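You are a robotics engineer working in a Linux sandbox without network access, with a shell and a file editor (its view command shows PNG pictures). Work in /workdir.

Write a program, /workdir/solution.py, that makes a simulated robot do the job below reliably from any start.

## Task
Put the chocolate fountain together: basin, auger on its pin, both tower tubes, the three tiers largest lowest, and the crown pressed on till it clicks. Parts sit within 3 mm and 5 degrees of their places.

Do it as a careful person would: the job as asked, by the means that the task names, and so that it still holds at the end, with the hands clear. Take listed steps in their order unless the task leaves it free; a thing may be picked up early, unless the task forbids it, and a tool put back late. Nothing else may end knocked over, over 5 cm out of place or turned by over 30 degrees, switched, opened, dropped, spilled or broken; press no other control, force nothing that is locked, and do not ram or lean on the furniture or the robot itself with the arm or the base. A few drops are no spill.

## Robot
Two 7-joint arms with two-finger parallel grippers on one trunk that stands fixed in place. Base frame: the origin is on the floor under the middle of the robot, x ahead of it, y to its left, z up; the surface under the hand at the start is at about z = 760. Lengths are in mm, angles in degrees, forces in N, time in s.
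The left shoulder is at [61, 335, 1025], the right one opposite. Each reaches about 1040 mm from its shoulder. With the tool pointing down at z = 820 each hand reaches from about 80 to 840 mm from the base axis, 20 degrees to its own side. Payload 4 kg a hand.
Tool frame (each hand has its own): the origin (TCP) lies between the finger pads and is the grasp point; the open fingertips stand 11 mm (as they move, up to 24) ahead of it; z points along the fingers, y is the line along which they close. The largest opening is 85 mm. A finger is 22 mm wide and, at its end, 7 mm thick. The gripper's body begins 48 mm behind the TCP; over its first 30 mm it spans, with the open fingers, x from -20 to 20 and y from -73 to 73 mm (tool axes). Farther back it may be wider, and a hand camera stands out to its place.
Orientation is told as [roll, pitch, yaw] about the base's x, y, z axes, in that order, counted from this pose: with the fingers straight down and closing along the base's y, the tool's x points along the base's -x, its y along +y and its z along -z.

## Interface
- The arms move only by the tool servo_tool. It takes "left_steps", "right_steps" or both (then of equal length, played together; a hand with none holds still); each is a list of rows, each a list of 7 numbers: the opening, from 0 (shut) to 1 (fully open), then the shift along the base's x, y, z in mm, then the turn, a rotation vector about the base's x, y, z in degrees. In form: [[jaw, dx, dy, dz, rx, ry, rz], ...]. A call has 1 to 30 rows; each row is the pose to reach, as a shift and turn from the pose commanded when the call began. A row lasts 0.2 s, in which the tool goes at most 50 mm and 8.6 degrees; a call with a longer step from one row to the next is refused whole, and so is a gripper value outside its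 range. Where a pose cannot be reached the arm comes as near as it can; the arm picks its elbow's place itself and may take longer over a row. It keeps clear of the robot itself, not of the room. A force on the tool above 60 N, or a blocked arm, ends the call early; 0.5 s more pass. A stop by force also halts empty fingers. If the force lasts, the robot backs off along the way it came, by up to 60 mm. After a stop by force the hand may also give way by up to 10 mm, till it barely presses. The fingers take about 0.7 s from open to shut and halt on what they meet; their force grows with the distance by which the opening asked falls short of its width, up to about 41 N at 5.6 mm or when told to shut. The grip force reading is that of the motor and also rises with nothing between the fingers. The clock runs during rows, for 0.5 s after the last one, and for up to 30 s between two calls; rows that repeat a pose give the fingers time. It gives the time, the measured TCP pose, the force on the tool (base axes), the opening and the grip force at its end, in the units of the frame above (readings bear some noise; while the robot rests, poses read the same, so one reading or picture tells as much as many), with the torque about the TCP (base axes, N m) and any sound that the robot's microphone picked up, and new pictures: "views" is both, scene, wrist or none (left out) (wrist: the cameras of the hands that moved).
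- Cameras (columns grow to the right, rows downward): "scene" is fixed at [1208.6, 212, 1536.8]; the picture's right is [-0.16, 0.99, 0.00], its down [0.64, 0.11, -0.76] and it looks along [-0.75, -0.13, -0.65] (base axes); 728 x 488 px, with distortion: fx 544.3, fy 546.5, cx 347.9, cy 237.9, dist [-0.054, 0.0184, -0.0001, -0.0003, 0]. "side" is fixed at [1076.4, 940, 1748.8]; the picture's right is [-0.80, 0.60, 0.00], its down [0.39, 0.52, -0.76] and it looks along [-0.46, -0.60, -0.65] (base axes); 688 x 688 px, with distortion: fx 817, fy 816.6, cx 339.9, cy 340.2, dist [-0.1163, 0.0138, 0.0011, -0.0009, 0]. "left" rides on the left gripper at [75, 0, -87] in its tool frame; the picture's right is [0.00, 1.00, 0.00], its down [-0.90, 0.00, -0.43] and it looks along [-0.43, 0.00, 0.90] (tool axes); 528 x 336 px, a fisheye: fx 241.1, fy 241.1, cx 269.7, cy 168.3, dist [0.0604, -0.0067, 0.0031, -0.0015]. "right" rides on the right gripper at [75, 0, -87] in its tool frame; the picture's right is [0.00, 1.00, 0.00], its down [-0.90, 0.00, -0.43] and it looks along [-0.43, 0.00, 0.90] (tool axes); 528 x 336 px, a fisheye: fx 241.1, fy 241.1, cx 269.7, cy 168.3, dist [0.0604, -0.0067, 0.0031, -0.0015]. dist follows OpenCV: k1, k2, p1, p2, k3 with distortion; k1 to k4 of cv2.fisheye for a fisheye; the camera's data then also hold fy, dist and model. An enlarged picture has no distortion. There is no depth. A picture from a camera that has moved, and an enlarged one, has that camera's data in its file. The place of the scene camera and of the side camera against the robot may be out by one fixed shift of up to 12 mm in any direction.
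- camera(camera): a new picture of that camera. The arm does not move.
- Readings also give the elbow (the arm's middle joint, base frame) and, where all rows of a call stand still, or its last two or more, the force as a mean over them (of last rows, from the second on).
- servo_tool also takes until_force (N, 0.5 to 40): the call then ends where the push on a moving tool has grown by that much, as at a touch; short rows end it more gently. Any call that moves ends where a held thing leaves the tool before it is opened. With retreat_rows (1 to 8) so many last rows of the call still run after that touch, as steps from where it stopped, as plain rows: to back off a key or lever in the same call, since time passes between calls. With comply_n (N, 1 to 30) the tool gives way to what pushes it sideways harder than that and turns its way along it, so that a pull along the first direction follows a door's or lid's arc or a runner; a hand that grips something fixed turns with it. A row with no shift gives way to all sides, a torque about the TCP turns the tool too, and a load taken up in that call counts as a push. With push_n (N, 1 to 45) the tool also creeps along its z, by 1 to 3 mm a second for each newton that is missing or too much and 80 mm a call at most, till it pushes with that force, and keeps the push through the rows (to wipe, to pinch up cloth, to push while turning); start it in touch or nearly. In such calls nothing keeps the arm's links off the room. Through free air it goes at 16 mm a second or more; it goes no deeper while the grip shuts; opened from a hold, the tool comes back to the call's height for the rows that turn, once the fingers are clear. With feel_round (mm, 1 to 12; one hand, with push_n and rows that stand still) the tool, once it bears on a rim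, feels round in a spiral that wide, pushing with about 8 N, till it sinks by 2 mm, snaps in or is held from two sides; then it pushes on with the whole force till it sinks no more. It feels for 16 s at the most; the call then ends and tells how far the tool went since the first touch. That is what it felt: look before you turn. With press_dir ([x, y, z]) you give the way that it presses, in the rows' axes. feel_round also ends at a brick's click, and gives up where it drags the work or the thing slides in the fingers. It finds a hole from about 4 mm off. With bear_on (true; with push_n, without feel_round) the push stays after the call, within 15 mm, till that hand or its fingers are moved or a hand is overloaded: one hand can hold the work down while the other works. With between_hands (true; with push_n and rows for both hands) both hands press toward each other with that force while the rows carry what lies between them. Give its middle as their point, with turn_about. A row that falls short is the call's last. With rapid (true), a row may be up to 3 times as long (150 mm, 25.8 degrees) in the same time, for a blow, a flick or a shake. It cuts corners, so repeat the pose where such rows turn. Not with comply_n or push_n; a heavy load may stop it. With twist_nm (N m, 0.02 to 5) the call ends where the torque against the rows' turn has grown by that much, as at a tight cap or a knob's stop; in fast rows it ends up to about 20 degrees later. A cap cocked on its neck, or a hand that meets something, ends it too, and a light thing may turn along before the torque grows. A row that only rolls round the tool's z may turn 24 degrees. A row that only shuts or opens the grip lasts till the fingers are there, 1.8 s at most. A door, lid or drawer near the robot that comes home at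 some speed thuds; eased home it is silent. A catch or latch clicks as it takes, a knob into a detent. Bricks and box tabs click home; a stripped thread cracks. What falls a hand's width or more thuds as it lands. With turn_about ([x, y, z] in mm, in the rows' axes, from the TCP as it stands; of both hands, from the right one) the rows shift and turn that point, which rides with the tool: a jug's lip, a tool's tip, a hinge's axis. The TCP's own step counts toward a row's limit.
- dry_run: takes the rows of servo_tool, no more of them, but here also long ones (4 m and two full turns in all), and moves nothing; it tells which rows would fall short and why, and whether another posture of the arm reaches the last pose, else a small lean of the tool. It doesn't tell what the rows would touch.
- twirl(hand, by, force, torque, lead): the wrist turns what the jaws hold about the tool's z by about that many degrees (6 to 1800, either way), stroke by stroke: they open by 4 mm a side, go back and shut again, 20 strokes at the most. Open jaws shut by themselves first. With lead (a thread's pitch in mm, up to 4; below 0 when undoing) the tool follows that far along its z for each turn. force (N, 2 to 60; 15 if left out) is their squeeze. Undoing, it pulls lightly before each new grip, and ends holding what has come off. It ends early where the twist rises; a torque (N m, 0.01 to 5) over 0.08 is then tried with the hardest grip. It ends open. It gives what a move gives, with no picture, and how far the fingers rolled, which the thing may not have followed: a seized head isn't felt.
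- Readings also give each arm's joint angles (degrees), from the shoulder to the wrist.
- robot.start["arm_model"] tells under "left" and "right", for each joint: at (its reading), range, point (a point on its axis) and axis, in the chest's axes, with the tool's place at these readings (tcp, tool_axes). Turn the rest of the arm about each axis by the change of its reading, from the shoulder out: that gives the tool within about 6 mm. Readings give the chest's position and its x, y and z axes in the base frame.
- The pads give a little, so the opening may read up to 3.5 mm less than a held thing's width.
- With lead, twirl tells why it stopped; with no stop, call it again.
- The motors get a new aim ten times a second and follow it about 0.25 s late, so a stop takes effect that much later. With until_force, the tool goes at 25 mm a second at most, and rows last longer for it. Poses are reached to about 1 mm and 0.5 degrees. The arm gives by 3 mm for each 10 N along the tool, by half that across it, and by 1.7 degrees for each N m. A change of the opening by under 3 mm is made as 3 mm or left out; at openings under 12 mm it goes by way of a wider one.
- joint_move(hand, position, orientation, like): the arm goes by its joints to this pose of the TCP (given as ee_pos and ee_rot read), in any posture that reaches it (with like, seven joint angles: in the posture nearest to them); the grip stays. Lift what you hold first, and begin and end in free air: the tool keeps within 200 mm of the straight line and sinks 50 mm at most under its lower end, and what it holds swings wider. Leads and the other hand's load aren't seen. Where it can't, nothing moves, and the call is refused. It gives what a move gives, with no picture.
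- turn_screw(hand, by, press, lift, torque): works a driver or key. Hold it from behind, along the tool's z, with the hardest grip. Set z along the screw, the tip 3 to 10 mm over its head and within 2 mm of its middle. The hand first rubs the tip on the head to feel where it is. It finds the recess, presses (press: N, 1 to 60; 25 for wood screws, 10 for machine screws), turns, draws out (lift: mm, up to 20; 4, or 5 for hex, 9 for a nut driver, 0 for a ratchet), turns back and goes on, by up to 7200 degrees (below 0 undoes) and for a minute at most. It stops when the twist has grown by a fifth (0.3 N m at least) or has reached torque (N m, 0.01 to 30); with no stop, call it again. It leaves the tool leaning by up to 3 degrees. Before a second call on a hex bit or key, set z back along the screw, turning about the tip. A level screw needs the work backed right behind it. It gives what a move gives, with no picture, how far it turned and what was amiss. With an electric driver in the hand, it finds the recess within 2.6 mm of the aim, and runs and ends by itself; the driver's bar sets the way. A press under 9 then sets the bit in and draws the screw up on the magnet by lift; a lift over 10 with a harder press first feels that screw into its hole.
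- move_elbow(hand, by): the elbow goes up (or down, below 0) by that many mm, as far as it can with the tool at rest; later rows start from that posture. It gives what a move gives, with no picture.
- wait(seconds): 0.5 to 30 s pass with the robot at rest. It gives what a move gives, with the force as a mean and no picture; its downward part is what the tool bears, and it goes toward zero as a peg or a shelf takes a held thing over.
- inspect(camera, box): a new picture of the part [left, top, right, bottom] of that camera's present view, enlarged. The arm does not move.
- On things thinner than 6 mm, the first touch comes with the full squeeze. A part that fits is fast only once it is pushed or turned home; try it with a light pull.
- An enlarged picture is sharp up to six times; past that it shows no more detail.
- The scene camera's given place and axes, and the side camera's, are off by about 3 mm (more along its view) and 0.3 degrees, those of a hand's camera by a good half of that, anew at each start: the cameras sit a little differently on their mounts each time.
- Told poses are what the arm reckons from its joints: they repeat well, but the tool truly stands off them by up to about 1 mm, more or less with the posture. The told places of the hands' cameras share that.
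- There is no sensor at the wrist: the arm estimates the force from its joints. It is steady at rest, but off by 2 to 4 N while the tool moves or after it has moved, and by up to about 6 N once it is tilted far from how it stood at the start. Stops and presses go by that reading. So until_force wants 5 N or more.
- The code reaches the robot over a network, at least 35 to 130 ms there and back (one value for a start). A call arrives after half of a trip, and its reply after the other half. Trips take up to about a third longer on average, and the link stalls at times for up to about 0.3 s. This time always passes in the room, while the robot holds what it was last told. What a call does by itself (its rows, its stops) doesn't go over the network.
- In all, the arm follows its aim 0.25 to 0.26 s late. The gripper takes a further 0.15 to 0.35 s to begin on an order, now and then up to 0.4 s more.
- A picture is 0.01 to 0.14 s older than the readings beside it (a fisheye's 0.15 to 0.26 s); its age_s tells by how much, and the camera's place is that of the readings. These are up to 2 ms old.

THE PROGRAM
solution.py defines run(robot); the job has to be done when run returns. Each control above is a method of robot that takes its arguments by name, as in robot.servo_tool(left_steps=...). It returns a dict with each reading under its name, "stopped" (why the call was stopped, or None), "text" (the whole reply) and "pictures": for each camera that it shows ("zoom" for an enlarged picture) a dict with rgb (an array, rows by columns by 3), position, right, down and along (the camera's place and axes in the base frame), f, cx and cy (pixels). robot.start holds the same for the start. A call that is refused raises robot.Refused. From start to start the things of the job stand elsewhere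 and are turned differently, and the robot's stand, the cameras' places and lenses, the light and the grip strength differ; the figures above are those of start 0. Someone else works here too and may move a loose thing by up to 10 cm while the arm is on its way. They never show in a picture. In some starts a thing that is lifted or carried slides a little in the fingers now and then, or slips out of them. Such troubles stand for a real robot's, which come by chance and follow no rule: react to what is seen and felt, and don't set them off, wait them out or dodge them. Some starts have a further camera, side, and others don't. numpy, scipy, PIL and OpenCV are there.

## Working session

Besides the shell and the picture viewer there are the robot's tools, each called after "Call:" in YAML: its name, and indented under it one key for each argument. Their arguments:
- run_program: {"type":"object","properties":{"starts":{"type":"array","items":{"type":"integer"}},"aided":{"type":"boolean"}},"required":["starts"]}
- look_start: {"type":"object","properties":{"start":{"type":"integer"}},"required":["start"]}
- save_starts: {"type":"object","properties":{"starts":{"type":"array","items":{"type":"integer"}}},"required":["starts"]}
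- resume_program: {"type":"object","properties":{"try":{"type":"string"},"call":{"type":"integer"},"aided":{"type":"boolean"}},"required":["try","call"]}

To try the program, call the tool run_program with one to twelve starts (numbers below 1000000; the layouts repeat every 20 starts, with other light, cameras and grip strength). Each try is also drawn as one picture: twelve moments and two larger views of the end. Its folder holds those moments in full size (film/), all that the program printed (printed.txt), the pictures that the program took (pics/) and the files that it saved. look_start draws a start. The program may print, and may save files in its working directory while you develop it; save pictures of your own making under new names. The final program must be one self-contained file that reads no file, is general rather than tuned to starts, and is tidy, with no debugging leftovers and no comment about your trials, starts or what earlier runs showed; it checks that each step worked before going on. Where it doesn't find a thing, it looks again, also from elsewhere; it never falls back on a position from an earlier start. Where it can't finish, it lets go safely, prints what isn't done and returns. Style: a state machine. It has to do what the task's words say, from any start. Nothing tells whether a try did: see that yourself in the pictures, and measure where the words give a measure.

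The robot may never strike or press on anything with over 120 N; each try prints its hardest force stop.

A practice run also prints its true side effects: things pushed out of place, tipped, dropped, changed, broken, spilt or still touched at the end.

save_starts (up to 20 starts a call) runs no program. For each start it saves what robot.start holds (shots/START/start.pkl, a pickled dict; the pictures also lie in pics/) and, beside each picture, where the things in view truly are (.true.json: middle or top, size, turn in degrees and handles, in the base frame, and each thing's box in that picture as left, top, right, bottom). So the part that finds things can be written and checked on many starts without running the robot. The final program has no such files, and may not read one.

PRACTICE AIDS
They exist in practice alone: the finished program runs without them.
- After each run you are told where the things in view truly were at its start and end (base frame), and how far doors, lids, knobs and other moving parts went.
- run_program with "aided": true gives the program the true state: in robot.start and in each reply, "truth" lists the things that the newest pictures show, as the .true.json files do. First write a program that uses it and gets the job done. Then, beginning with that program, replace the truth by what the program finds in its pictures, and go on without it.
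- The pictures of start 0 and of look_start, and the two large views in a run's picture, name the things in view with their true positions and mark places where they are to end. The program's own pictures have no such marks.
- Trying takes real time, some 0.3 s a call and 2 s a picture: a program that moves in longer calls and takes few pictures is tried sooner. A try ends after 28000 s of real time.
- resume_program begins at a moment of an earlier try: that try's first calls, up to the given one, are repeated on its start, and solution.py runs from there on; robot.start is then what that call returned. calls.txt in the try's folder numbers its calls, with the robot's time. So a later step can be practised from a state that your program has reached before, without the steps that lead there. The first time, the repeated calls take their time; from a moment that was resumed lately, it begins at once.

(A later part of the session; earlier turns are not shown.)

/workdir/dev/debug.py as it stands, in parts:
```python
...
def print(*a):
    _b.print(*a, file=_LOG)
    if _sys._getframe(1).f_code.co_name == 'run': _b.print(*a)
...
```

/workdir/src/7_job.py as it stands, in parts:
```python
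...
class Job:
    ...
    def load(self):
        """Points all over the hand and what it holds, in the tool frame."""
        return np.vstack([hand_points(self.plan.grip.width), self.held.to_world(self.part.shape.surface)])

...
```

```bash
cd /workdir; cat src/4_survey.py src/5_arm.py src/6_plan.py
```

```text
# ---------------------------------------------------------------------------- finding things

def grounded(solid):
    """The solid cells (z, x, y) without specks and without what floats."""
    labels, _ = ndimage.label(solid)
    return solid & (np.bincount(labels[:4].ravel(), minlength=labels.max() + 1) > 30)[labels]


class Survey:
    """Several views from above, laid over each other in level planes across the table."""

    CORNER, SIZE, CELL, BORDER = np.array([120.0, -762.0]), (390, 762), 2.0, 60
    FINE_CELL, REACH = 1.5, 1.2
    ONE = 127                   # the maps are kept as bytes, with this many steps from 0 to 1

    def __init__(self, views):
        self.views = views
        self.flats = [self.flatten(view) for view in views]
        self.layers = {}

    def flatten(self, view):
        """The view as a camera that looks straight down would have it.

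        Its channels: weight, not bare table, the edge field (two), perhaps not bare table, and the colour (three).
        """
        height = view.camera.p[2] - TABLE
        count = int(self.REACH * height / (2 * self.FINE_CELL))
        steps = (np.arange(count) - (count - 1) / 2) * 4 * self.FINE_CELL
        dx, dy = np.meshgrid(steps, steps, indexing='ij')
        points = view.camera.p + np.dstack([dx, dy, 0 * dx - height])

        def enlarge(coarse):
            return cv2.resize(np.float32(coarse), (4 * count, 4 * count))

        image = np.float32(sample(view.picture['rgb'], enlarge(view.project(points))))
        shown = enlarge(cv2.erode(np.uint8(view.shows(points)), np.ones((3, 3)))) > 0.5
        weight = shown * enlarge((1 + (dx ** 2 + dy ** 2) / height ** 2) ** -3)
        pixels = image[shown][::7]
        brightness = pixels.mean(1)
        darker = (brightness > np.percentile(brightness, 15)) & (brightness <= np.percentile(brightness, 50))
        relative = cv2.GaussianBlur(image, (0, 0), 0.8) / np.median(pixels[darker], axis=0)
        covered = (relative.max(2) > 1.55) | (np.ptp(relative, axis=2) > 0.35)
        suspect = cv2.dilate(np.uint8(covered | (np.ptp(relative, axis=2) > 0.25)), np.ones((3, 3)))
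        colour = np.log(relative + 0.1)
        channels = weight, covered, levelled(edge_field(image, 0.8), 5.0), suspect, colour - colour.mean(2, keepdims=True)
        return np.dstack([np.uint8(np.round(self.ONE * (np.clip(channel, -1, 1) + 1.0))) for channel in channels])

    def lay(self, z, cell):
        """The channels of each view in turn, as they fall on the plane at that height."""
        size = tuple(int(n * self.CELL / cell) for n in self.SIZE[::-1])
        for view, flat in zip(self.views, self.flats):
            eye = view.camera.p
            gain = (eye[2] - TABLE) / max(eye[2] - z, 1) / self.FINE_CELL
            x, y = (self.CORNER - eye[:2]) * gain + (len(flat) - 1) / 2
            warp = np.array([[gain * cell, 0, y], [0, gain * cell, x]])
            laid = cv2.warpAffine(flat, warp, size, flags=cv2.INTER_LINEAR | cv2.WARP_INVERSE_MAP, borderValue=[self.ONE] * 4)
            yield np.moveaxis(laid, 2, 0).astype(np.float32, order='C') / self.ONE - 1

    def layer(self, point, stride):
        """The views' mean cover and edge field at the point, for each shift of it to a cell."""
        z = 4 * round(point[2] / 4)
        if z not in self.layers:
            count, cover, weights, edges = 0, 0, 0.2, 0
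            for laid in self.lay(z, self.CELL):
                seen = laid[0] > 0.03
                count, cover = count + seen, cover + seen * laid[1]
                weights, edges = weights + laid[0], edges + laid[0] * laid[2:4]
            planes = [(cover / np.maximum(count, 3)) ** 4, *(edges / weights)]
            self.layers[z] = [np.pad(np.int8(np.round(self.ONE * cv2.GaussianBlur(np.float32(plane), (0, 0), 0.7))), self.BORDER)
                              for plane in planes]
        i, j = np.int32(np.round(point[:2] / self.CELL)) + self.BORDER
        return [np.float32(plane[i:i + self.SIZE[0]:stride, j:j + self.SIZE[1]:stride]) / self.ONE for plane in self.layers[z]]

    def score(self, shape, pose, stride):
        """How much the views look like the shape, for each shift of the pose to a cell."""
        eye = pose.to_local(UP * (TABLE + 400))
        points, directions = shape.outline(eye, fine=False)
        keep = ~shape.hides(points, eye) & (abs(directions @ pose.axes[2]) < 0.5)
        normals = np.float32(doubled(unit((directions[keep] @ pose.axes.T)[:, :2]) * [1, -1]))
        total = 0
        for point, normal in zip(pose.to_world(points[keep]), normals):
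            _, even, odd = self.layer(point, stride)
            total = total + even * normal[0] + odd * normal[1]
        total /= len(normals)
        if shape.slender and (shape is AUGER or abs(pose.z[2]) < 0.5):
            spine = pose.to_world(np.outer(np.linspace(0.15, 0.9, 7) * shape.height, UP))
            across = unit(np.cross(pose.z, UP))[None] if abs(pose.z[2]) < 0.5 else np.eye(3)[:2]
            flanks = (spine[:, None] + np.vstack([across, -across]) * (shape.radius + 7)).reshape(-1, 3)
            total += 0.7 * (np.mean([self.layer(p, stride)[0] for p in spine], 0)
                            - np.mean([self.layer(p, stride)[0] for p in flanks], 0))
        return total

    def candidates(self, shape, rests, count):
        """The most likely poses of the shape with their scores, given the ways in which it may rest."""
        stride = 1 if len(rests) < 5 else 2
        scores = np.array([self.score(shape, rest, stride) for rest in rests])
        best = scores.max(0)
        peaks = np.argwhere(best == ndimage.maximum_filter(best, 24 // stride + 1))
        peaks = peaks[np.argsort(-best[tuple(peaks.T)])[:count]]
        return [(best[i, j], rests[scores[:, i, j].argmax()].shifted([*(self.CORNER + self.CELL * stride * np.array([i, j])), 0]))
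                for i, j in peaks]

    def hull(self, cell):
        """Cells (z from the table up, x, y) through which hardly any view sees the bare table."""
        solid, doubtful = [], []
        for z in np.arange(TABLE + cell, TABLE + 290, cell):
            laid = np.array(list(self.lay(z, cell)))
            seen = laid[:, 0] > 0.03
            count = seen.sum(0)
            bare = (seen & (laid[:, 4] < 0.5)).sum(0)
            colour = laid[:, 5:] * seen[:, None]
            variance = ((colour ** 2).sum(0) - colour.sum(0) ** 2 / np.maximum(count, 1)).sum(0)
            solid.append((bare <= count // 6) & (count >= 2 + (z > TABLE + 50)) & (variance < 0.09 * count))
            doubtful.append(bare == 0)
        solid = ndimage.binary_opening(solid, np.ones((1, 2, 2)))
        solid = grounded(solid)
        for k in range(1, len(solid)):
            solid[k] |= solid[k - 1] & doubtful[k]
        return solid


def standing(level=TABLE):
    return Pose(UP * level)


def lying(shape, yaw):
    """On its side as it comes to rest, with the middle over the origin and the top end toward the yaw."""
    pitches = np.radians(np.arange(-8, 8, 0.25))[:, None]
    r, z = shape.envelope.T
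    heights = (r * np.cos(pitches) + (z - shape.height / 2) * np.sin(pitches)).max(1)
    axes = rotation([0, 0, yaw]) @ rotation([0, 90 + np.degrees(pitches[heights.argmin(), 0]), 0])
    return Pose(UP * (TABLE + heights.min()) - axes[:, 2] * shape.height / 2, axes)


# ---------------------------------------------------------------------------- the arms

CEILING = 1060.0                # a hand that keeps above this clears everything on the table


class Trouble(Exception):
    """A step did not go as planned."""


class Kinematics:
    """An arm's joints, to judge poses before going there and to choose the posture for them."""

    EASY = np.array([10, 25, -30, 75, 10, 85, 0.0])
    ROOM = np.array([25, 20, 25, 15, 25, 12, 35.0])

    def __init__(self, model, chest):
        self.at, self.limits = np.array(model['at']), np.array(model['range'])
        self.points = chest.to_world(np.array(model['point']))
        self.axes = unit(np.array(model['axis'])) @ chest.axes.T
        self.tool = chest @ Pose(model['tcp'], Rotation.from_matrix(np.transpose(model['tool_axes'])).as_matrix())

    def chain(self, joints):
        """For each row of joint angles: the TCP, the tool's axes, and each joint's point and axis."""
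        turn, shift = np.tile(np.eye(3), (len(joints), 1, 1)), np.zeros((len(joints), 3))
        points, axes = [], []
        for point, axis, angle in zip(self.points, self.axes, (joints - self.at).T):
            points.append(turn @ point + shift)
            axes.append(turn @ axis)
            turn = turn @ rotation(np.outer(angle, axis))
            shift = points[-1] - turn @ point
        return turn @ self.tool.p + shift, turn @ self.tool.axes, np.stack(points, 1), np.stack(axes, 1)

    def solve(self, poses, near=None):
        """A posture for each pose (elbow up, or near the given ones) and its strain, infinite if out of reach."""
        places, frames = np.array([pose.p for pose in poses]), np.array([pose.axes for pose in poses])
        joints = np.tile(self.EASY, (len(poses), 1)) if near is None else np.array(near, float)
        low, high = self.limits[:, 0] + self.ROOM, self.limits[:, 1] - self.ROOM
        for _ in range(30):
            tcp, tool, points, axes = self.chain(joints)
            error = np.hstack([places - tcp, 5 * rotation_vector(frames @ tool.transpose(0, 2, 1))])
            slope = np.concatenate([np.radians(np.cross(axes, tcp[:, None] - points)), 5 * axes], 2)
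            over = joints - joints.clip(low, high)
            weight = 0.02 * (over != 0) + [0, 0, 0.002, 0, 0, 0, 0]
            pull = -0.02 * over - 0.002 * (joints - self.EASY) * [0, 0, 1, 0, 0, 0, 0]
            step = np.linalg.solve(slope @ slope.transpose(0, 2, 1) + np.eye(7) * (weight[:, None] + 0.02),
                                   slope @ error[..., None] + pull[..., None])[..., 0]
            joints = joints + step * 25 / np.maximum(abs(step).max(1, keepdims=True), 25)
            joints = wrap(joints) if near is None else joints
        stretch = np.maximum(40 - abs(joints[:, 3]), 0)
        strain = ((over / self.ROOM) ** 2).sum(1) * 10 + ((joints[:, 2] - self.EASY[2]) / 60) ** 2 + (stretch / 5) ** 2
        sound = (np.linalg.norm(error, axis=1) < 3) & (abs(over) < self.ROOM - 3).all(1) & (points[:, 3, 2] > 1150)
        return joints, np.where(sound, strain, np.inf)


class Arm:
    """One arm with its hand and camera."""

    def __init__(self, robot, side):
        self.robot, self.side = robot, side
        start = robot.start
        self.kinematics = Kinematics(start['arm_model'][side], Pose(start['chest position'], np.transpose(start['chest axes'])))
        self.sounds = ''
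        self.note(start)
        self.jaw = min(self.opening, 85.0)
        self.lens = start['pictures'][side]
        axes = np.transpose([self.lens[key] for key in ('right', 'down', 'along')])
        self.mount = self.pose.inverse() @ Pose(self.lens['position'], Rotation.from_matrix(axes).as_matrix())

    def note(self, reply):
        def read(name):
            return np.array(reply[f'{self.side}_{name}'], float)

        self.pose = Pose(read('ee_pos'), Rotation.from_euler('xyz', read('ee_rot'), degrees=True).as_matrix() @ FINGERS_DOWN)
        self.opening, self.force, self.joints = float(read('grip_width')), read('force'), read('joint angles')
        self.sounds += str(reply.get('heard') or '')
        return reply

    def call(self, control, **arguments):
        try:
            return self.note(getattr(self.robot, control)(**arguments))
        except self.robot.Refused as refusal:
            raise Trouble(str(refusal)) from refusal

    def row(self, pose):
        turn = rotation_vector(pose.axes @ self.pose.axes.T)
        return [float(x) for x in (self.jaw / 85, *(pose.p - self.pose.p), *turn)]

    def play(self, rows, **options):
        """Plays the rows and tells whether something stopped them."""
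        return bool(self.call('servo_tool', **{f'{self.side}_steps': rows}, **options)['stopped'])

    def slide(self, goal, step=35.0, **options):
        """Goes straight toward the goal and tells whether something stopped the hand."""
        distance, angle = self.pose.gap_to(goal)
        count = int(max(1, np.ceil(distance / step), np.ceil(angle / 7.5)))
        if count > 28:
            return self.slide(self.pose.toward(goal, 0.5), step, **options) or self.slide(goal, step, **options)
        return self.play([self.row(self.pose.toward(goal, k / count)) for k in range(1, count + 1)], **options)

    def move(self, *goals, step=35.0, **options):
        """Goes through the goals, which must be free and in reach."""
        for goal in goals:
            if self.slide(goal, step, **options):
                raise Trouble(f'the {self.side} hand met something on its way')
            distance, angle = self.pose.gap_to(goal)
            if distance > 6 or angle > 4:
                raise Trouble(f'the {self.side} hand fell short of its goal')

    def back_off(self, rise, step=10.0):
        """Goes straight up, also where the arm has to unbend first or the parting from a thing ends a call."""
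        goal = self.pose.shifted(UP * rise)
        if self.slide(goal, step) or self.pose.gap_to(goal)[0] > 3:
            self.move(goal, step=step)

    def can_follow(self, goals):
        rows = [self.row(goal) for goal in goals]
        return 'every row is in reach' in self.robot.dry_run(**{f'{self.side}_steps': rows})['text']

    def swing(self, goal, posture):
        """Goes by the joints, so as to arrive in that posture."""
        angles = Rotation.from_matrix(goal.axes @ FINGERS_DOWN).as_euler('xyz', degrees=True)
        reply = self.call('joint_move', hand=self.side, position=goal.p.tolist(), orientation=angles.tolist(),
                          like=[float(angle) for angle in posture])
        if reply['stopped']:
            raise Trouble(reply['stopped'])

    def within_reach(self, pose):
        """The pose, drawn toward the shoulder as far as the reach demands."""
        wrist = pose.p - 310 * pose.z - self.kinematics.points[1]
        spare = np.sqrt(max(700 ** 2 - wrist[2] ** 2, 0)) - np.hypot(*wrist[:2])
        return pose.shifted(unit(wrist * [1, 1, 0]) * min(0, spare))

    def aloft(self, pose):
        """The pose raised over the ceiling."""
        lowest = pose.to_world(hand_points(85))[:, 2].min()
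        return self.within_reach(pose.shifted(UP * max(0, CEILING - lowest)))

    def rise(self):
        if self.pose.to_world(hand_points(85))[:, 2].min() < CEILING - 5:
            self.slide(self.aloft(self.pose))

    def fly(self, goal, posture):
        """Takes the empty hand over everything to the goal, or to over it if it lies under the ceiling."""
        self.rise()
        above = self.aloft(goal)
        self.swing(above, self.kinematics.solve([above], [posture])[0][0])

    def set_jaw(self, opening):
        self.jaw = float(np.clip(opening, 0, 85))
        self.play([self.row(self.pose)] * 2)

    def settle(self):
        self.call('wait', seconds=0.5)

    def view(self, picture=None):
        """A view from where the hand is; without a picture it only tells what would be seen."""
        return View(picture or self.lens, self.pose @ self.mount, self.pose, self.opening)

    def look(self):
        self.settle()
        return self.view(self.robot.camera(camera=self.side)['pictures'][self.side])

    def look_at(self, shape, pose, margin=14.0):
        """An enlarged view of the shape at that pose."""
        self.settle()
        view = self.view()
        uv = view.project(pose.to_world(shape.surface))
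        size = np.array(self.lens['rgb'].shape[1::-1])
        half = np.clip(np.ptp(uv, axis=0).max() / 2 + margin * view.pixels_per_mm(pose.p), 40, size[1] / 2 - 2)
        middle = np.clip((uv.min(0) + uv.max(0)) / 2, half + 1, size - half - 1)
        box = [int(x) for x in (*(middle - half), *(middle + half))]
        return self.view(self.robot.inspect(camera=self.side, box=box)['pictures']['zoom'])

    def lookout(self, target, slant, yaws, distance=None):
        """The easiest of the yaws from which to see the target at that slant: a pose and its posture."""
        inward = np.clip(slant, 5, 22)
        if distance is None:
            distance = max((CEILING + 105 - target[2]) / np.cos(np.radians(slant)), 190)
        sight = self.mount.p + distance * rotation([0, -inward, 0]) @ UP
        poses = [Pose(target - axes @ sight, axes) for axes in (hand_axes(yaw, inward - slant) for yaw in yaws)]
        postures, strain = self.kinematics.solve(poses)
        best = np.argmin(strain + abs(postures - self.joints).max(1) / 100)
        if not np.isfinite(strain[best]):
            raise Trouble(f'the {self.side} hand cannot get a view of it')
        return poses[best], postures[best]


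# ---------------------------------------------------------------------------- planning

class Room:
    """What is in the way: the things that have been found, and the hull of whatever else was seen."""

    CELL = 6.0

    def __init__(self):
        self.things = {}
        self.distances = None
        self.blocked = []       # poses that a hand could not get down to
        self.cleared = []       # middle and radius of where parts stood on the bare table

    def others(self, *names):
        return [thing for name, thing in self.things.items() if name not in names]

    def take_hull(self, survey):
        solid = survey.hull(self.CELL)
        cells = np.argwhere(solid)
        points = cells[:, [1, 2, 0]] * self.CELL + [*survey.CORNER, TABLE + self.CELL]
        for shape, pose in self.things.values():
            local = pose.to_local(points)
            inside = shape.radius + 10 - np.hypot(local[:, 0], local[:, 1])
            shadow = (inside > 0) & (local[:, 2] < shape.height + 10 + 1.5 * inside) & pose.upright
            solid[tuple(cells[shadow | (shape.distance(local) < 14)].T)] = False
        solid = np.pad(np.moveaxis(grounded(solid), 0, 2), ((0, 0), (0, 0), (0, 10)))
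        self.distances = np.zeros(solid.shape, np.float32)
        for cells, sign in ((~solid, 1), (solid, -1)):
            self.distances[cells] = sign * self.CELL * (ndimage.distance_transform_edt(cells)[cells] - 0.5)

    def clearances(self, points, *ignored):
        """For sets of points (..., n, 3): how near each set comes to the hull (below 0 inside), and to each thing."""
        cells = np.moveaxis((points - [*Survey.CORNER, TABLE + self.CELL]) / self.CELL, -1, 0)
        gaps = [ndimage.map_coordinates(self.distances, cells, order=1, mode='nearest')]
        gaps += [shape.distance(pose.to_local(points)) for shape, pose in self.others(*ignored)]
        return np.stack([gap.min(-1) for gap in gaps], -1)

    def crowding(self, poses, points, *ignored):
        """A cost for each pose of the points, and for the way straight up from it."""
        world = np.array([[pose.to_world(points) + UP * rise for rise in (0, 25, 60, 110)] for pose in poses])
        gaps = self.clearances(world, *ignored).min(1)
        low = world[:, 0, :, 2].min(1) < TABLE + 1.5
        blocked = [any(pose.gap_to(other)[0] < 20 and min(abs(np.diag(pose.axes.T @ other.axes))) > 0.9 for other in self.blocked)
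                   for pose in poses]
        hits = (gaps[:, 1:] < 2).sum(1) + blocked + 0.2 * (gaps[:, 0] < 2)
        return ((np.maximum(22 - gaps, 0) / 4) ** 2).sum(1) + 150 * hits + np.where(low, np.inf, 0)

    def free_spots(self, part):
        """Places where the part could be set down with room all round it."""
        spots = [middle + rotation([0, 0, yaw]) @ [radius - part.shape.radius - 15, 0, 0]
                 for middle, radius in self.cleared if radius > part.shape.radius + 15 for yaw in range(0, 360, 60)]
        return [spot for spot in spots if self.clearances(spot + part.shape.surface, part.name).min() > 45]

    def way_up(self, pose, points, name):
        """A level shift, mostly none, after which the points can rise past whatever overhangs them."""
        shifts = [np.zeros(3)] + [rotation([0, 0, yaw]) @ [reach, 0, 0] for reach in (20, 35, 50) for yaw in range(0, 360, 30)]
        world = pose.to_world(points)
        costs = []
        for shift in shifts:
            steps = [shift / 2] + [shift + UP * rise for rise in range(0, 130, 12)]
            gaps = self.clearances(world + np.array(steps)[:, None], name).min(0)
            costs.append((np.maximum(12 - gaps, 0) ** 2).sum() + np.linalg.norm(shift))
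        return shifts[int(np.argmin(costs))]

    def way_across(self, arm, goal, points, name):
        """Goals that take the points up from where the hand is, clear across, and down to the goal."""
        for z in arm.pose.p[2] + np.arange(0, 300, 15):
            up, over = (arm.within_reach(pose.shifted(UP * max(0, z - pose.p[2]))) for pose in (arm.pose, goal))
            world = np.array([up.toward(over, share).to_world(points) for share in np.linspace(0, 1, 25)])
            lowest = world[..., 2].min()
            if lowest > CEILING - 20 or (lowest > TABLE + 105 and self.clearances(world, name).min() > 18):
                break
        return [up, over, goal]


@dataclass
class Plan:
    """How one hand takes one part to one place."""

    arm: Arm
    grip: Grip
    opening: float
    hand: Pose                  # in the part's frame
    goal: Pose                  # of the part
    pick_posture: np.ndarray
    place_posture: np.ndarray
    cramped: float              # how much of the cost comes from what is round the part
    cost: float
    aside: bool = False


def arrivals(arm, poses, rise):
    """Postures and costs for coming down to the poses from that rise, best from the arm's own side."""
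    postures, costs = arm.kinematics.solve(poses)
    costs += arm.kinematics.solve([pose.shifted(UP * rise) for pose in poses], postures)[1]
    return postures, costs + [max(0, 4 * pose.z[1] * SIDE[arm.side]) ** 3 for pose in poses]


def plans_for(arm, part, grips, room, goals, rise):
    """Ways for the arm to take the part to one of the goals, to which it comes down from that rise."""
    pose = room.things[part.name][1]
    down = -pose.axes[2]
    for rank, grip in enumerate(grips):
        spins = np.arange(0, 360, 15) if pose.upright else [np.degrees(np.arctan2(down[1], down[0])) + 180 * (grip.lean > 0)]
        hands = [grip.hand(spin) for spin in spins]
        picks = [pose @ hand for hand in hands]
        postures, costs = arm.kinematics.solve(picks)
        costs += arm.kinematics.solve([pick.shifted(UP * 70) for pick in picks], postures)[1] / 2
        costs += arm.kinematics.solve([arm.aloft(pick) for pick in picks], postures)[1] / 2 + rank * (4 if pose.upright else 0.3)
        openings = np.minimum(grip.width + np.array([22, 10]), 85)
        crowding = np.array([room.crowding(picks, hand_points(opening), part.name) for opening in openings]) + [[0], [6]]
        costs += crowding.min(0)
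        for k in np.argsort(costs)[:3]:
            if np.isfinite(costs[k]):
                places = [goal @ hands[k] for goal in goals]
                ends, extra = arrivals(arm, places, rise)
                extra += room.crowding(places, hand_points(grip.width + 14), part.name) + abs(ends - postures[k]).max(1) / 30
                j = np.argmin(extra)
                if np.isfinite(extra[j]):
                    yield Plan(arm, grip, float(openings[crowding[:, k].argmin()]), hands[k], goals[j], postures[k], ends[j],
                               crowding[:, k].min(), costs[k] + extra[j])
```

```bash
cd /workdir; ls runs | tail -30; cat dev/debug.py; for d in runs/*64* runs/*74*; do echo $d; cat $d/printed.txt | cut -c1-400 | head -20; done
```

```text
009_start38
010_start38
011_start0
012_start41
012_start42
012_start43
012_start44
012_start45
012_start46
012_start47
012_start50
012_start51
012_start54
012_start55
012_start56
013_start47
014_start47
015_start47
016_start47
017_start47
018_start61
018_start64
018_start65
018_start67
018_start68
018_start69
018_start71
018_start72
018_start74
018_start76


# ---- development logging
import time as _time, sys as _sys, pickle as _pickle
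np.set_printoptions(precision=2, suppress=True, linewidth=200)
import builtins as _b
_LOG = open('log.txt', 'w', buffering=1)
def print(*a):
    _b.print(*a, file=_LOG)
    if _sys._getframe(1).f_code.co_name == 'run': _b.print(*a)
_TRUTH = {}; _FITS = []; _T = [0.0]; _JOB = []
_NAMES = {id(BASE): 'chocolate fountain base', id(PIN): 'chocolate fountain base', id(BASIN): 'fountain basin', id(AUGER): 'auger', id(WIDE_TUBE): 'wide tower tube',
          id(NARROW_TUBE): 'narrow tower tube', id(LARGE_TIER): 'large fountain tier', id(MEDIUM_TIER): 'medium fountain tier', id(SMALL_TIER): 'small fountain tier', id(CROWN): 'fountain crown'}
class _Spy:
    def __init__(s, r): s.r = r; s.start = r.start; s.Refused = r.Refused; s.n = 0
    def __getattr__(s, name):
        def call(**kw):
            s.n += 1
            try: o = getattr(s.r, name)(**kw)
            except s.r.Refused as e:
                print(f'   #{s.n} {name} REFUSED {e}'); raise
            for t in o.get('truth') or []: _TRUTH[t['name']] = t
            _T[0] = o.get('time', _T[0])
            extra = [l.replace('the force on the tool changed by as much as was asked', 'touch').split('; the commanded')[0][:170] for l in o['text'].split('\n') if l and not l.startswith(('left_', 'right_', 'time', 'chest', 'left joints', 'right joints', 'every row', 'truth', 'picture'))]
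            if name not in ('inspect', 'camera') and (extra or o.get('stopped') or 'push_n' in kw):
                h = 'left' if 'left_steps' in kw or kw.get('hand') == 'left' else 'right'
                print(f'   #{s.n} {name}', o.get(h + '_ee_pos'), 'F', o.get(h + '_force'), 'w', o.get(h + '_grip_width'), extra)
            return o
        return call
_fit0 = fit
def fit(views, shape, guesses, shifts, spread, others=(), axes=None, tries=6):
    pose, match = _fit0(views, shape, guesses, shifts, spread, others, axes, tries)
    who = _sys._getframe(1).f_code.co_name; name = _NAMES.get(id(shape), '?'); t = _TRUTH.get(name)
    mid = pose.to_world(UP * shape.height / 2)
    if shape is not PIN and (who != 'measure' or match > 0.25):
        line = f'   {who} {name[:11]} m={match:.2f} mid={mid} tilt={angle_between(pose.z, UP):.1f}'
        line += f' moved={mid - guesses[0].to_world(UP * shape.height / 2)}' if who != 'measure' else ''
        if t and np.linalg.norm(mid - t['centre']) < 30: line += f" err={mid - t['centre']} ttilt={t['tilt']}" + (f" dyaw={wrap(pose.yaw - t['yaw']):.1f}" if shape is AUGER else '')
        print(line)
    if shape is not PIN and (who != 'measure' or match > 0.25):
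      for v in views:
        _FITS.append(dict(who=who, hands=[(h.p, h.axes, o) for h, o in v.in_the_way], n=_JOB[0].n, name=name, pic=dict(v.picture, rgb=cv2.imencode('.jpg', v.picture['rgb'], [1, 97])[1]), camera=(v.camera.p, v.camera.axes), hand=(v.hand.p, v.hand.axes), opening=v.in_the_way[0][1],
                          pose=(pose.p, pose.axes), guess=(guesses[0].p, guesses[0].axes), match=match, truth=t, others=[(_NAMES[id(s)], p.p, p.axes) for s, p in others]))
    return pose, match
def _log(name):
    f = getattr(Job, name)
    def g(self, *a):
        if name in ('approach', 'survey', 'recover', 'press', 'finish'): print(f'{name} {self.part.name if self.todo else ""} t={_T[0]} #{_JOB[0].n}')
        r = f(self, *a)
        if name == 'choose_plan': print('   plan', r.arm.side, tuple(round(float(x)) for x in r.grip.__dict__.values()), r.opening, 'ASIDE ' + str(r.goal.p) if r.aside else '', r.pick_posture.round(), r.place_posture.round(), round(r.cramped), round(r.cost))
        if name == 'calibrate': print('   calibrate', a[0].side, r, a[0].mount.p, round(self.pin_yaw, 1))
        if name == 'lower': print(f'   lowered {self.height_over_seat():.1f}', self.arm.joints)
        return r
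    setattr(Job, name, g)
for _n in ('survey', 'approach', 'lower', 'recover', 'press', 'finish', 'calibrate', 'choose_plan'): _log(_n)
_hull0 = Room.take_hull
def _hull(self, survey):
    _hull0(self, survey)
    _pickle.dump(dict(views=[(v.picture, (v.camera.p, v.camera.axes), (v.hand.p, v.hand.axes), v.in_the_way[0][1]) for v in survey.views],
                      things={k: (_NAMES[id(s)], p.p, p.axes) for k, (s, p) in self.things.items()}, truth=dict(_TRUTH)), open(f'survey{_JOB[0].n}.pkl', 'wb'))
Room.take_hull = _hull
def _verdict(spy):
    spy.camera(camera='scene')
    b = _TRUTH.get('chocolate fountain base')
    if not b: return
    out = []
    for p in PARTS:
        t = _TRUTH.get(_NAMES[id(p.shape)]); d = np.array(t['centre']) - [*b['centre'][:2], TABLE + p.seat + p.shape.height / 2]
        if np.hypot(*d[:2]) > 2.5 or abs(d[2]) > 1.6 or t['tilt'] > 3: out.append(f"{p.name} {d} {t['tilt']}")
    print('VERDICT', out or 'ok')
def run(robot):
    spy = _Spy(robot); _JOB.append(spy)
    try: Job(spy).run()
    finally:
        _verdict(spy)
        _pickle.dump(_FITS, open('fits.pkl', 'wb')); print('\n' * 0 + 'calls', spy.n, 'time', _T[0], 'cpu', round(_time.process_time()), 'MB', __import__('resource').getrusage(0).ru_maxrss // 1024)
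runs/018_start64
crown: it found no way there; nothing moved
The fountain is together.
calls 507 time 896.2 cpu 71 MB 329
runs/018_start74
basin: the left hand met something on its way
wide tube: it found no way there; nothing moved
wide tube: it is no longer where it was
narrow tube: the right hand met something on its way
large tier: the left hand met something on its way
crown: it found no way there; nothing moved
The fountain is together.
calls 979 time 1924.7 cpu 185 MB 339
```

```bash
cd /workdir; grep -n -B8 -A3 "REFUSED" runs/018_start64/log.txt runs/018_start74/log.txt | cut -c1-330; tail -5 runs/018_start64/calls.txt | cut -c1-300; python3 - <<'E'
import pickle
s=pickle.load(open('shots/0/start.pkl','rb'))
print(s['arm_model']['right'])
E
```

```text
runs/018_start64/log.txt-95-   still_there fountain cr m=0.68 mid=[ 463.55 -376.24  771.92] tilt=0.0 moved=[0.13 0.13 0.1 ] err=[ 0.55 -0.24  0.92] ttilt=0
runs/018_start64/log.txt-96-   check_tower fountain ba m=0.76 mid=[452.99  20.71 829.72] tilt=0.3 moved=[-0.81 -1.81  0.47] err=[-2.01  0.71  1.72] ttilt=0
runs/018_start64/log.txt-97-   check_grip fountain cr m=0.54 mid=[ 455.88   21.19 1002.05] tilt=0.4 moved=[ 0.68 -0.15  0.23] err=[-0.12  0.19  1.05] ttilt=0
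runs/018_start64/log.txt-98-   check_grip fountain cr m=0.54 mid=[ 455.89   21.23 1002.05] tilt=0.6 moved=[ 0.67 -0.57  0.55] err=[-0.11  0.23  1.05] ttilt=0
runs/018_start64/log.txt-99-   #419 servo_tool [454.4, 21.0, 983.8] F [0.0, -0.6, -0.5] w 53.2 ['stopped in row 4 (right hand): touch']
runs/018_start64/log.txt-100-   lowered 1.6 [ 23.4  36.6 -34.1  72.7  20.6  76.8  31.3]
runs/018_start64/log.txt-101-   verify fountain cr m=0.77 mid=[454.16  21.5  965.15] tilt=0.1 moved=[-0.36  0.37  1.65] err=[0.16 0.5  1.15] ttilt=0
runs/018_start64/log.txt-102-press crown t=712.1 #428
runs/018_start64/log.txt:103:   #429 joint_move REFUSED it found no way there; nothing moved
runs/018_start64/log.txt-104-crown: it found no way there; nothing moved
runs/018_start64/log.txt-105-recover crown t=712.1 #429
runs/018_start64/log.txt-106-survey crown t=712.1 #429
--
runs/018_start74/log.txt-55-   lowered -1.2 [ 12.3  33.4 -28.4  78.4  15.5  71.7  33.5]
runs/018_start74/log.txt-56-   verify auger m=0.70 mid=[504.71 -80.94 895.15] tilt=0.4 moved=[-0.36 -0.33 -0.85] err=[-0.29 -1.94 -0.85] ttilt=0 dyaw=-0.2
runs/018_start74/log.txt-57-approach wide tube t=587.3 #303
runs/018_start74/log.txt-58-   plan right (38, 54, 0, 0, 0) 60.0 ASIDE [479.59 182.57 760.  ] [ 13.  60. -37.  57.  33.  72. 135.] [ 39.  64. -36.  47.  33.  77. 115.] 96 101
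runs/018_start74/log.txt-59-   still_there wide tower  m=0.70 mid=[620.73 -35.42 798.42] tilt=0.0 moved=[0.34 0.28 0.21] err=[ 0.73 -0.42  0.42] ttilt=0
runs/018_start74/log.txt-60-   still_there wide tower  m=0.76 mid=[620.01 -35.84 798.43] tilt=0.0 moved=[-0.72 -0.42  0.01] err=[ 0.01 -0.84  0.43] ttilt=0
runs/018_start74/log.txt-61-   still_there wide tower  m=0.72 mid=[619.81 -35.62 798.42] tilt=0.0 moved=[-0.2   0.22 -0.01] err=[-0.19 -0.62  0.42] ttilt=0
runs/018_start74/log.txt-62-   #319 dry_run None F None w None ['right hand would fall short: row 2, 3, 4 (row 2: the arm would meet the other arm; short by 3.0 mm and 0.0 degrees; no clear posture reaches the last pose from here; it d']
runs/018_start74/log.txt:63:   #321 joint_move REFUSED it found no way there; nothing moved
runs/018_start74/log.txt-64-wide tube: it found no way there; nothing moved
runs/018_start74/log.txt-65-recover wide tube t=616.0 #321
runs/018_start74/log.txt-66-   #323 servo_tool [620.9, -84.9, 836.6] F [0.4, 0.8, -0.5] w 37.5 ['stopped in row 20 (right hand): touch']
--
runs/018_start74/log.txt-195-   still_there fountain cr m=0.69 mid=[ 537.1  -518.6   771.86] tilt=0.0 moved=[ 0.14  0.47 -0.14] err=[0.1  0.4  0.86] ttilt=0
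runs/018_start74/log.txt-196-   check_tower fountain ba m=0.79 mid=[503.47 -80.34 827.22] tilt=0.0 moved=[-1.91  0.92 -0.78] err=[-0.53 -0.34 -0.78] ttilt=0
runs/018_start74/log.txt-197-   check_grip fountain cr m=0.63 mid=[ 506.03  -81.85 1002.03] tilt=0.4 moved=[-0.03  0.14  0.07] err=[ 0.03 -0.85  1.03] ttilt=0
runs/018_start74/log.txt-198-   check_grip fountain cr m=0.62 mid=[ 506.17  -81.88 1001.85] tilt=0.3 moved=[ 0.89 -0.1   0.2 ] err=[ 0.17 -0.88  0.85] ttilt=0
runs/018_start74/log.txt-199-   #891 servo_tool [505.5, -80.7, 982.8] F [-1.8, -0.5, 0.6] w 52.9 ['stopped in row 4 (right hand): touch']
runs/018_start74/log.txt-200-   lowered 1.0 [  1.4  39.4 -52.4  77.   31.5  78.  111.1]
runs/018_start74/log.txt-201-   verify fountain cr m=0.82 mid=[504.71 -80.47 965.33] tilt=0.2 moved=[-0.68  0.79  1.83] err=[-0.29 -0.47  1.33] ttilt=0
runs/018_start74/log.txt-202-press crown t=1735.4 #900
runs/018_start74/log.txt:203:   #901 joint_move REFUSED it found no way there; nothing moved
runs/018_start74/log.txt-204-crown: it found no way there; nothing moved
runs/018_start74/log.txt-205-recover crown t=1735.4 #901
runs/018_start74/log.txt-206-survey crown t=1735.4 #901
502 886.7 s wait
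503 886.8 s inspect
504 887.9 s joint_move
505 896.2 s joint_move
506 896.2 s camera
{'at': [-34.81, 33.87, -76.55, 84.05, 32.86, 87.42, 139.33], 'range': [[-175.0, 175.0], [-126.0, 126.0], [-175.0, 175.0], [2.0, 145.0], [-175.0, 175.0], [-117.0, 117.0], [-175.0, 175.0]], 'point': [[60.0, -330.0, -128.4], [56.9, -334.4, 0.0], [149.6, -406.6, 174.7], [242.4, -469.4, 352.8], [396.9, -329.4, 347.3], [477.0, -260.2, 342.8], [477.2, -259.9, 175.3]], 'axis': [[0.0, 0.0, 1.0], [0.5709, 0.8211, 0.0], [-0.4576, 0.3181, -0.8303], [-0.5302, 0.652, 0.542], [-0.7574, -0.6516, 0.0429], [-0.6522, 0.7581, -0.0001], [-0.0017, -0.0013, 1.0]], 'slides': [False, False, False, False, False, False, False], 'tcp': [477.4, -259.7, 33.3], 'tool_axes': [[-1.0, -0.0007, -0.0017], [-0.0007, 1.0, 0.0013], [0.0017, 0.0013, -1.0]]}
```

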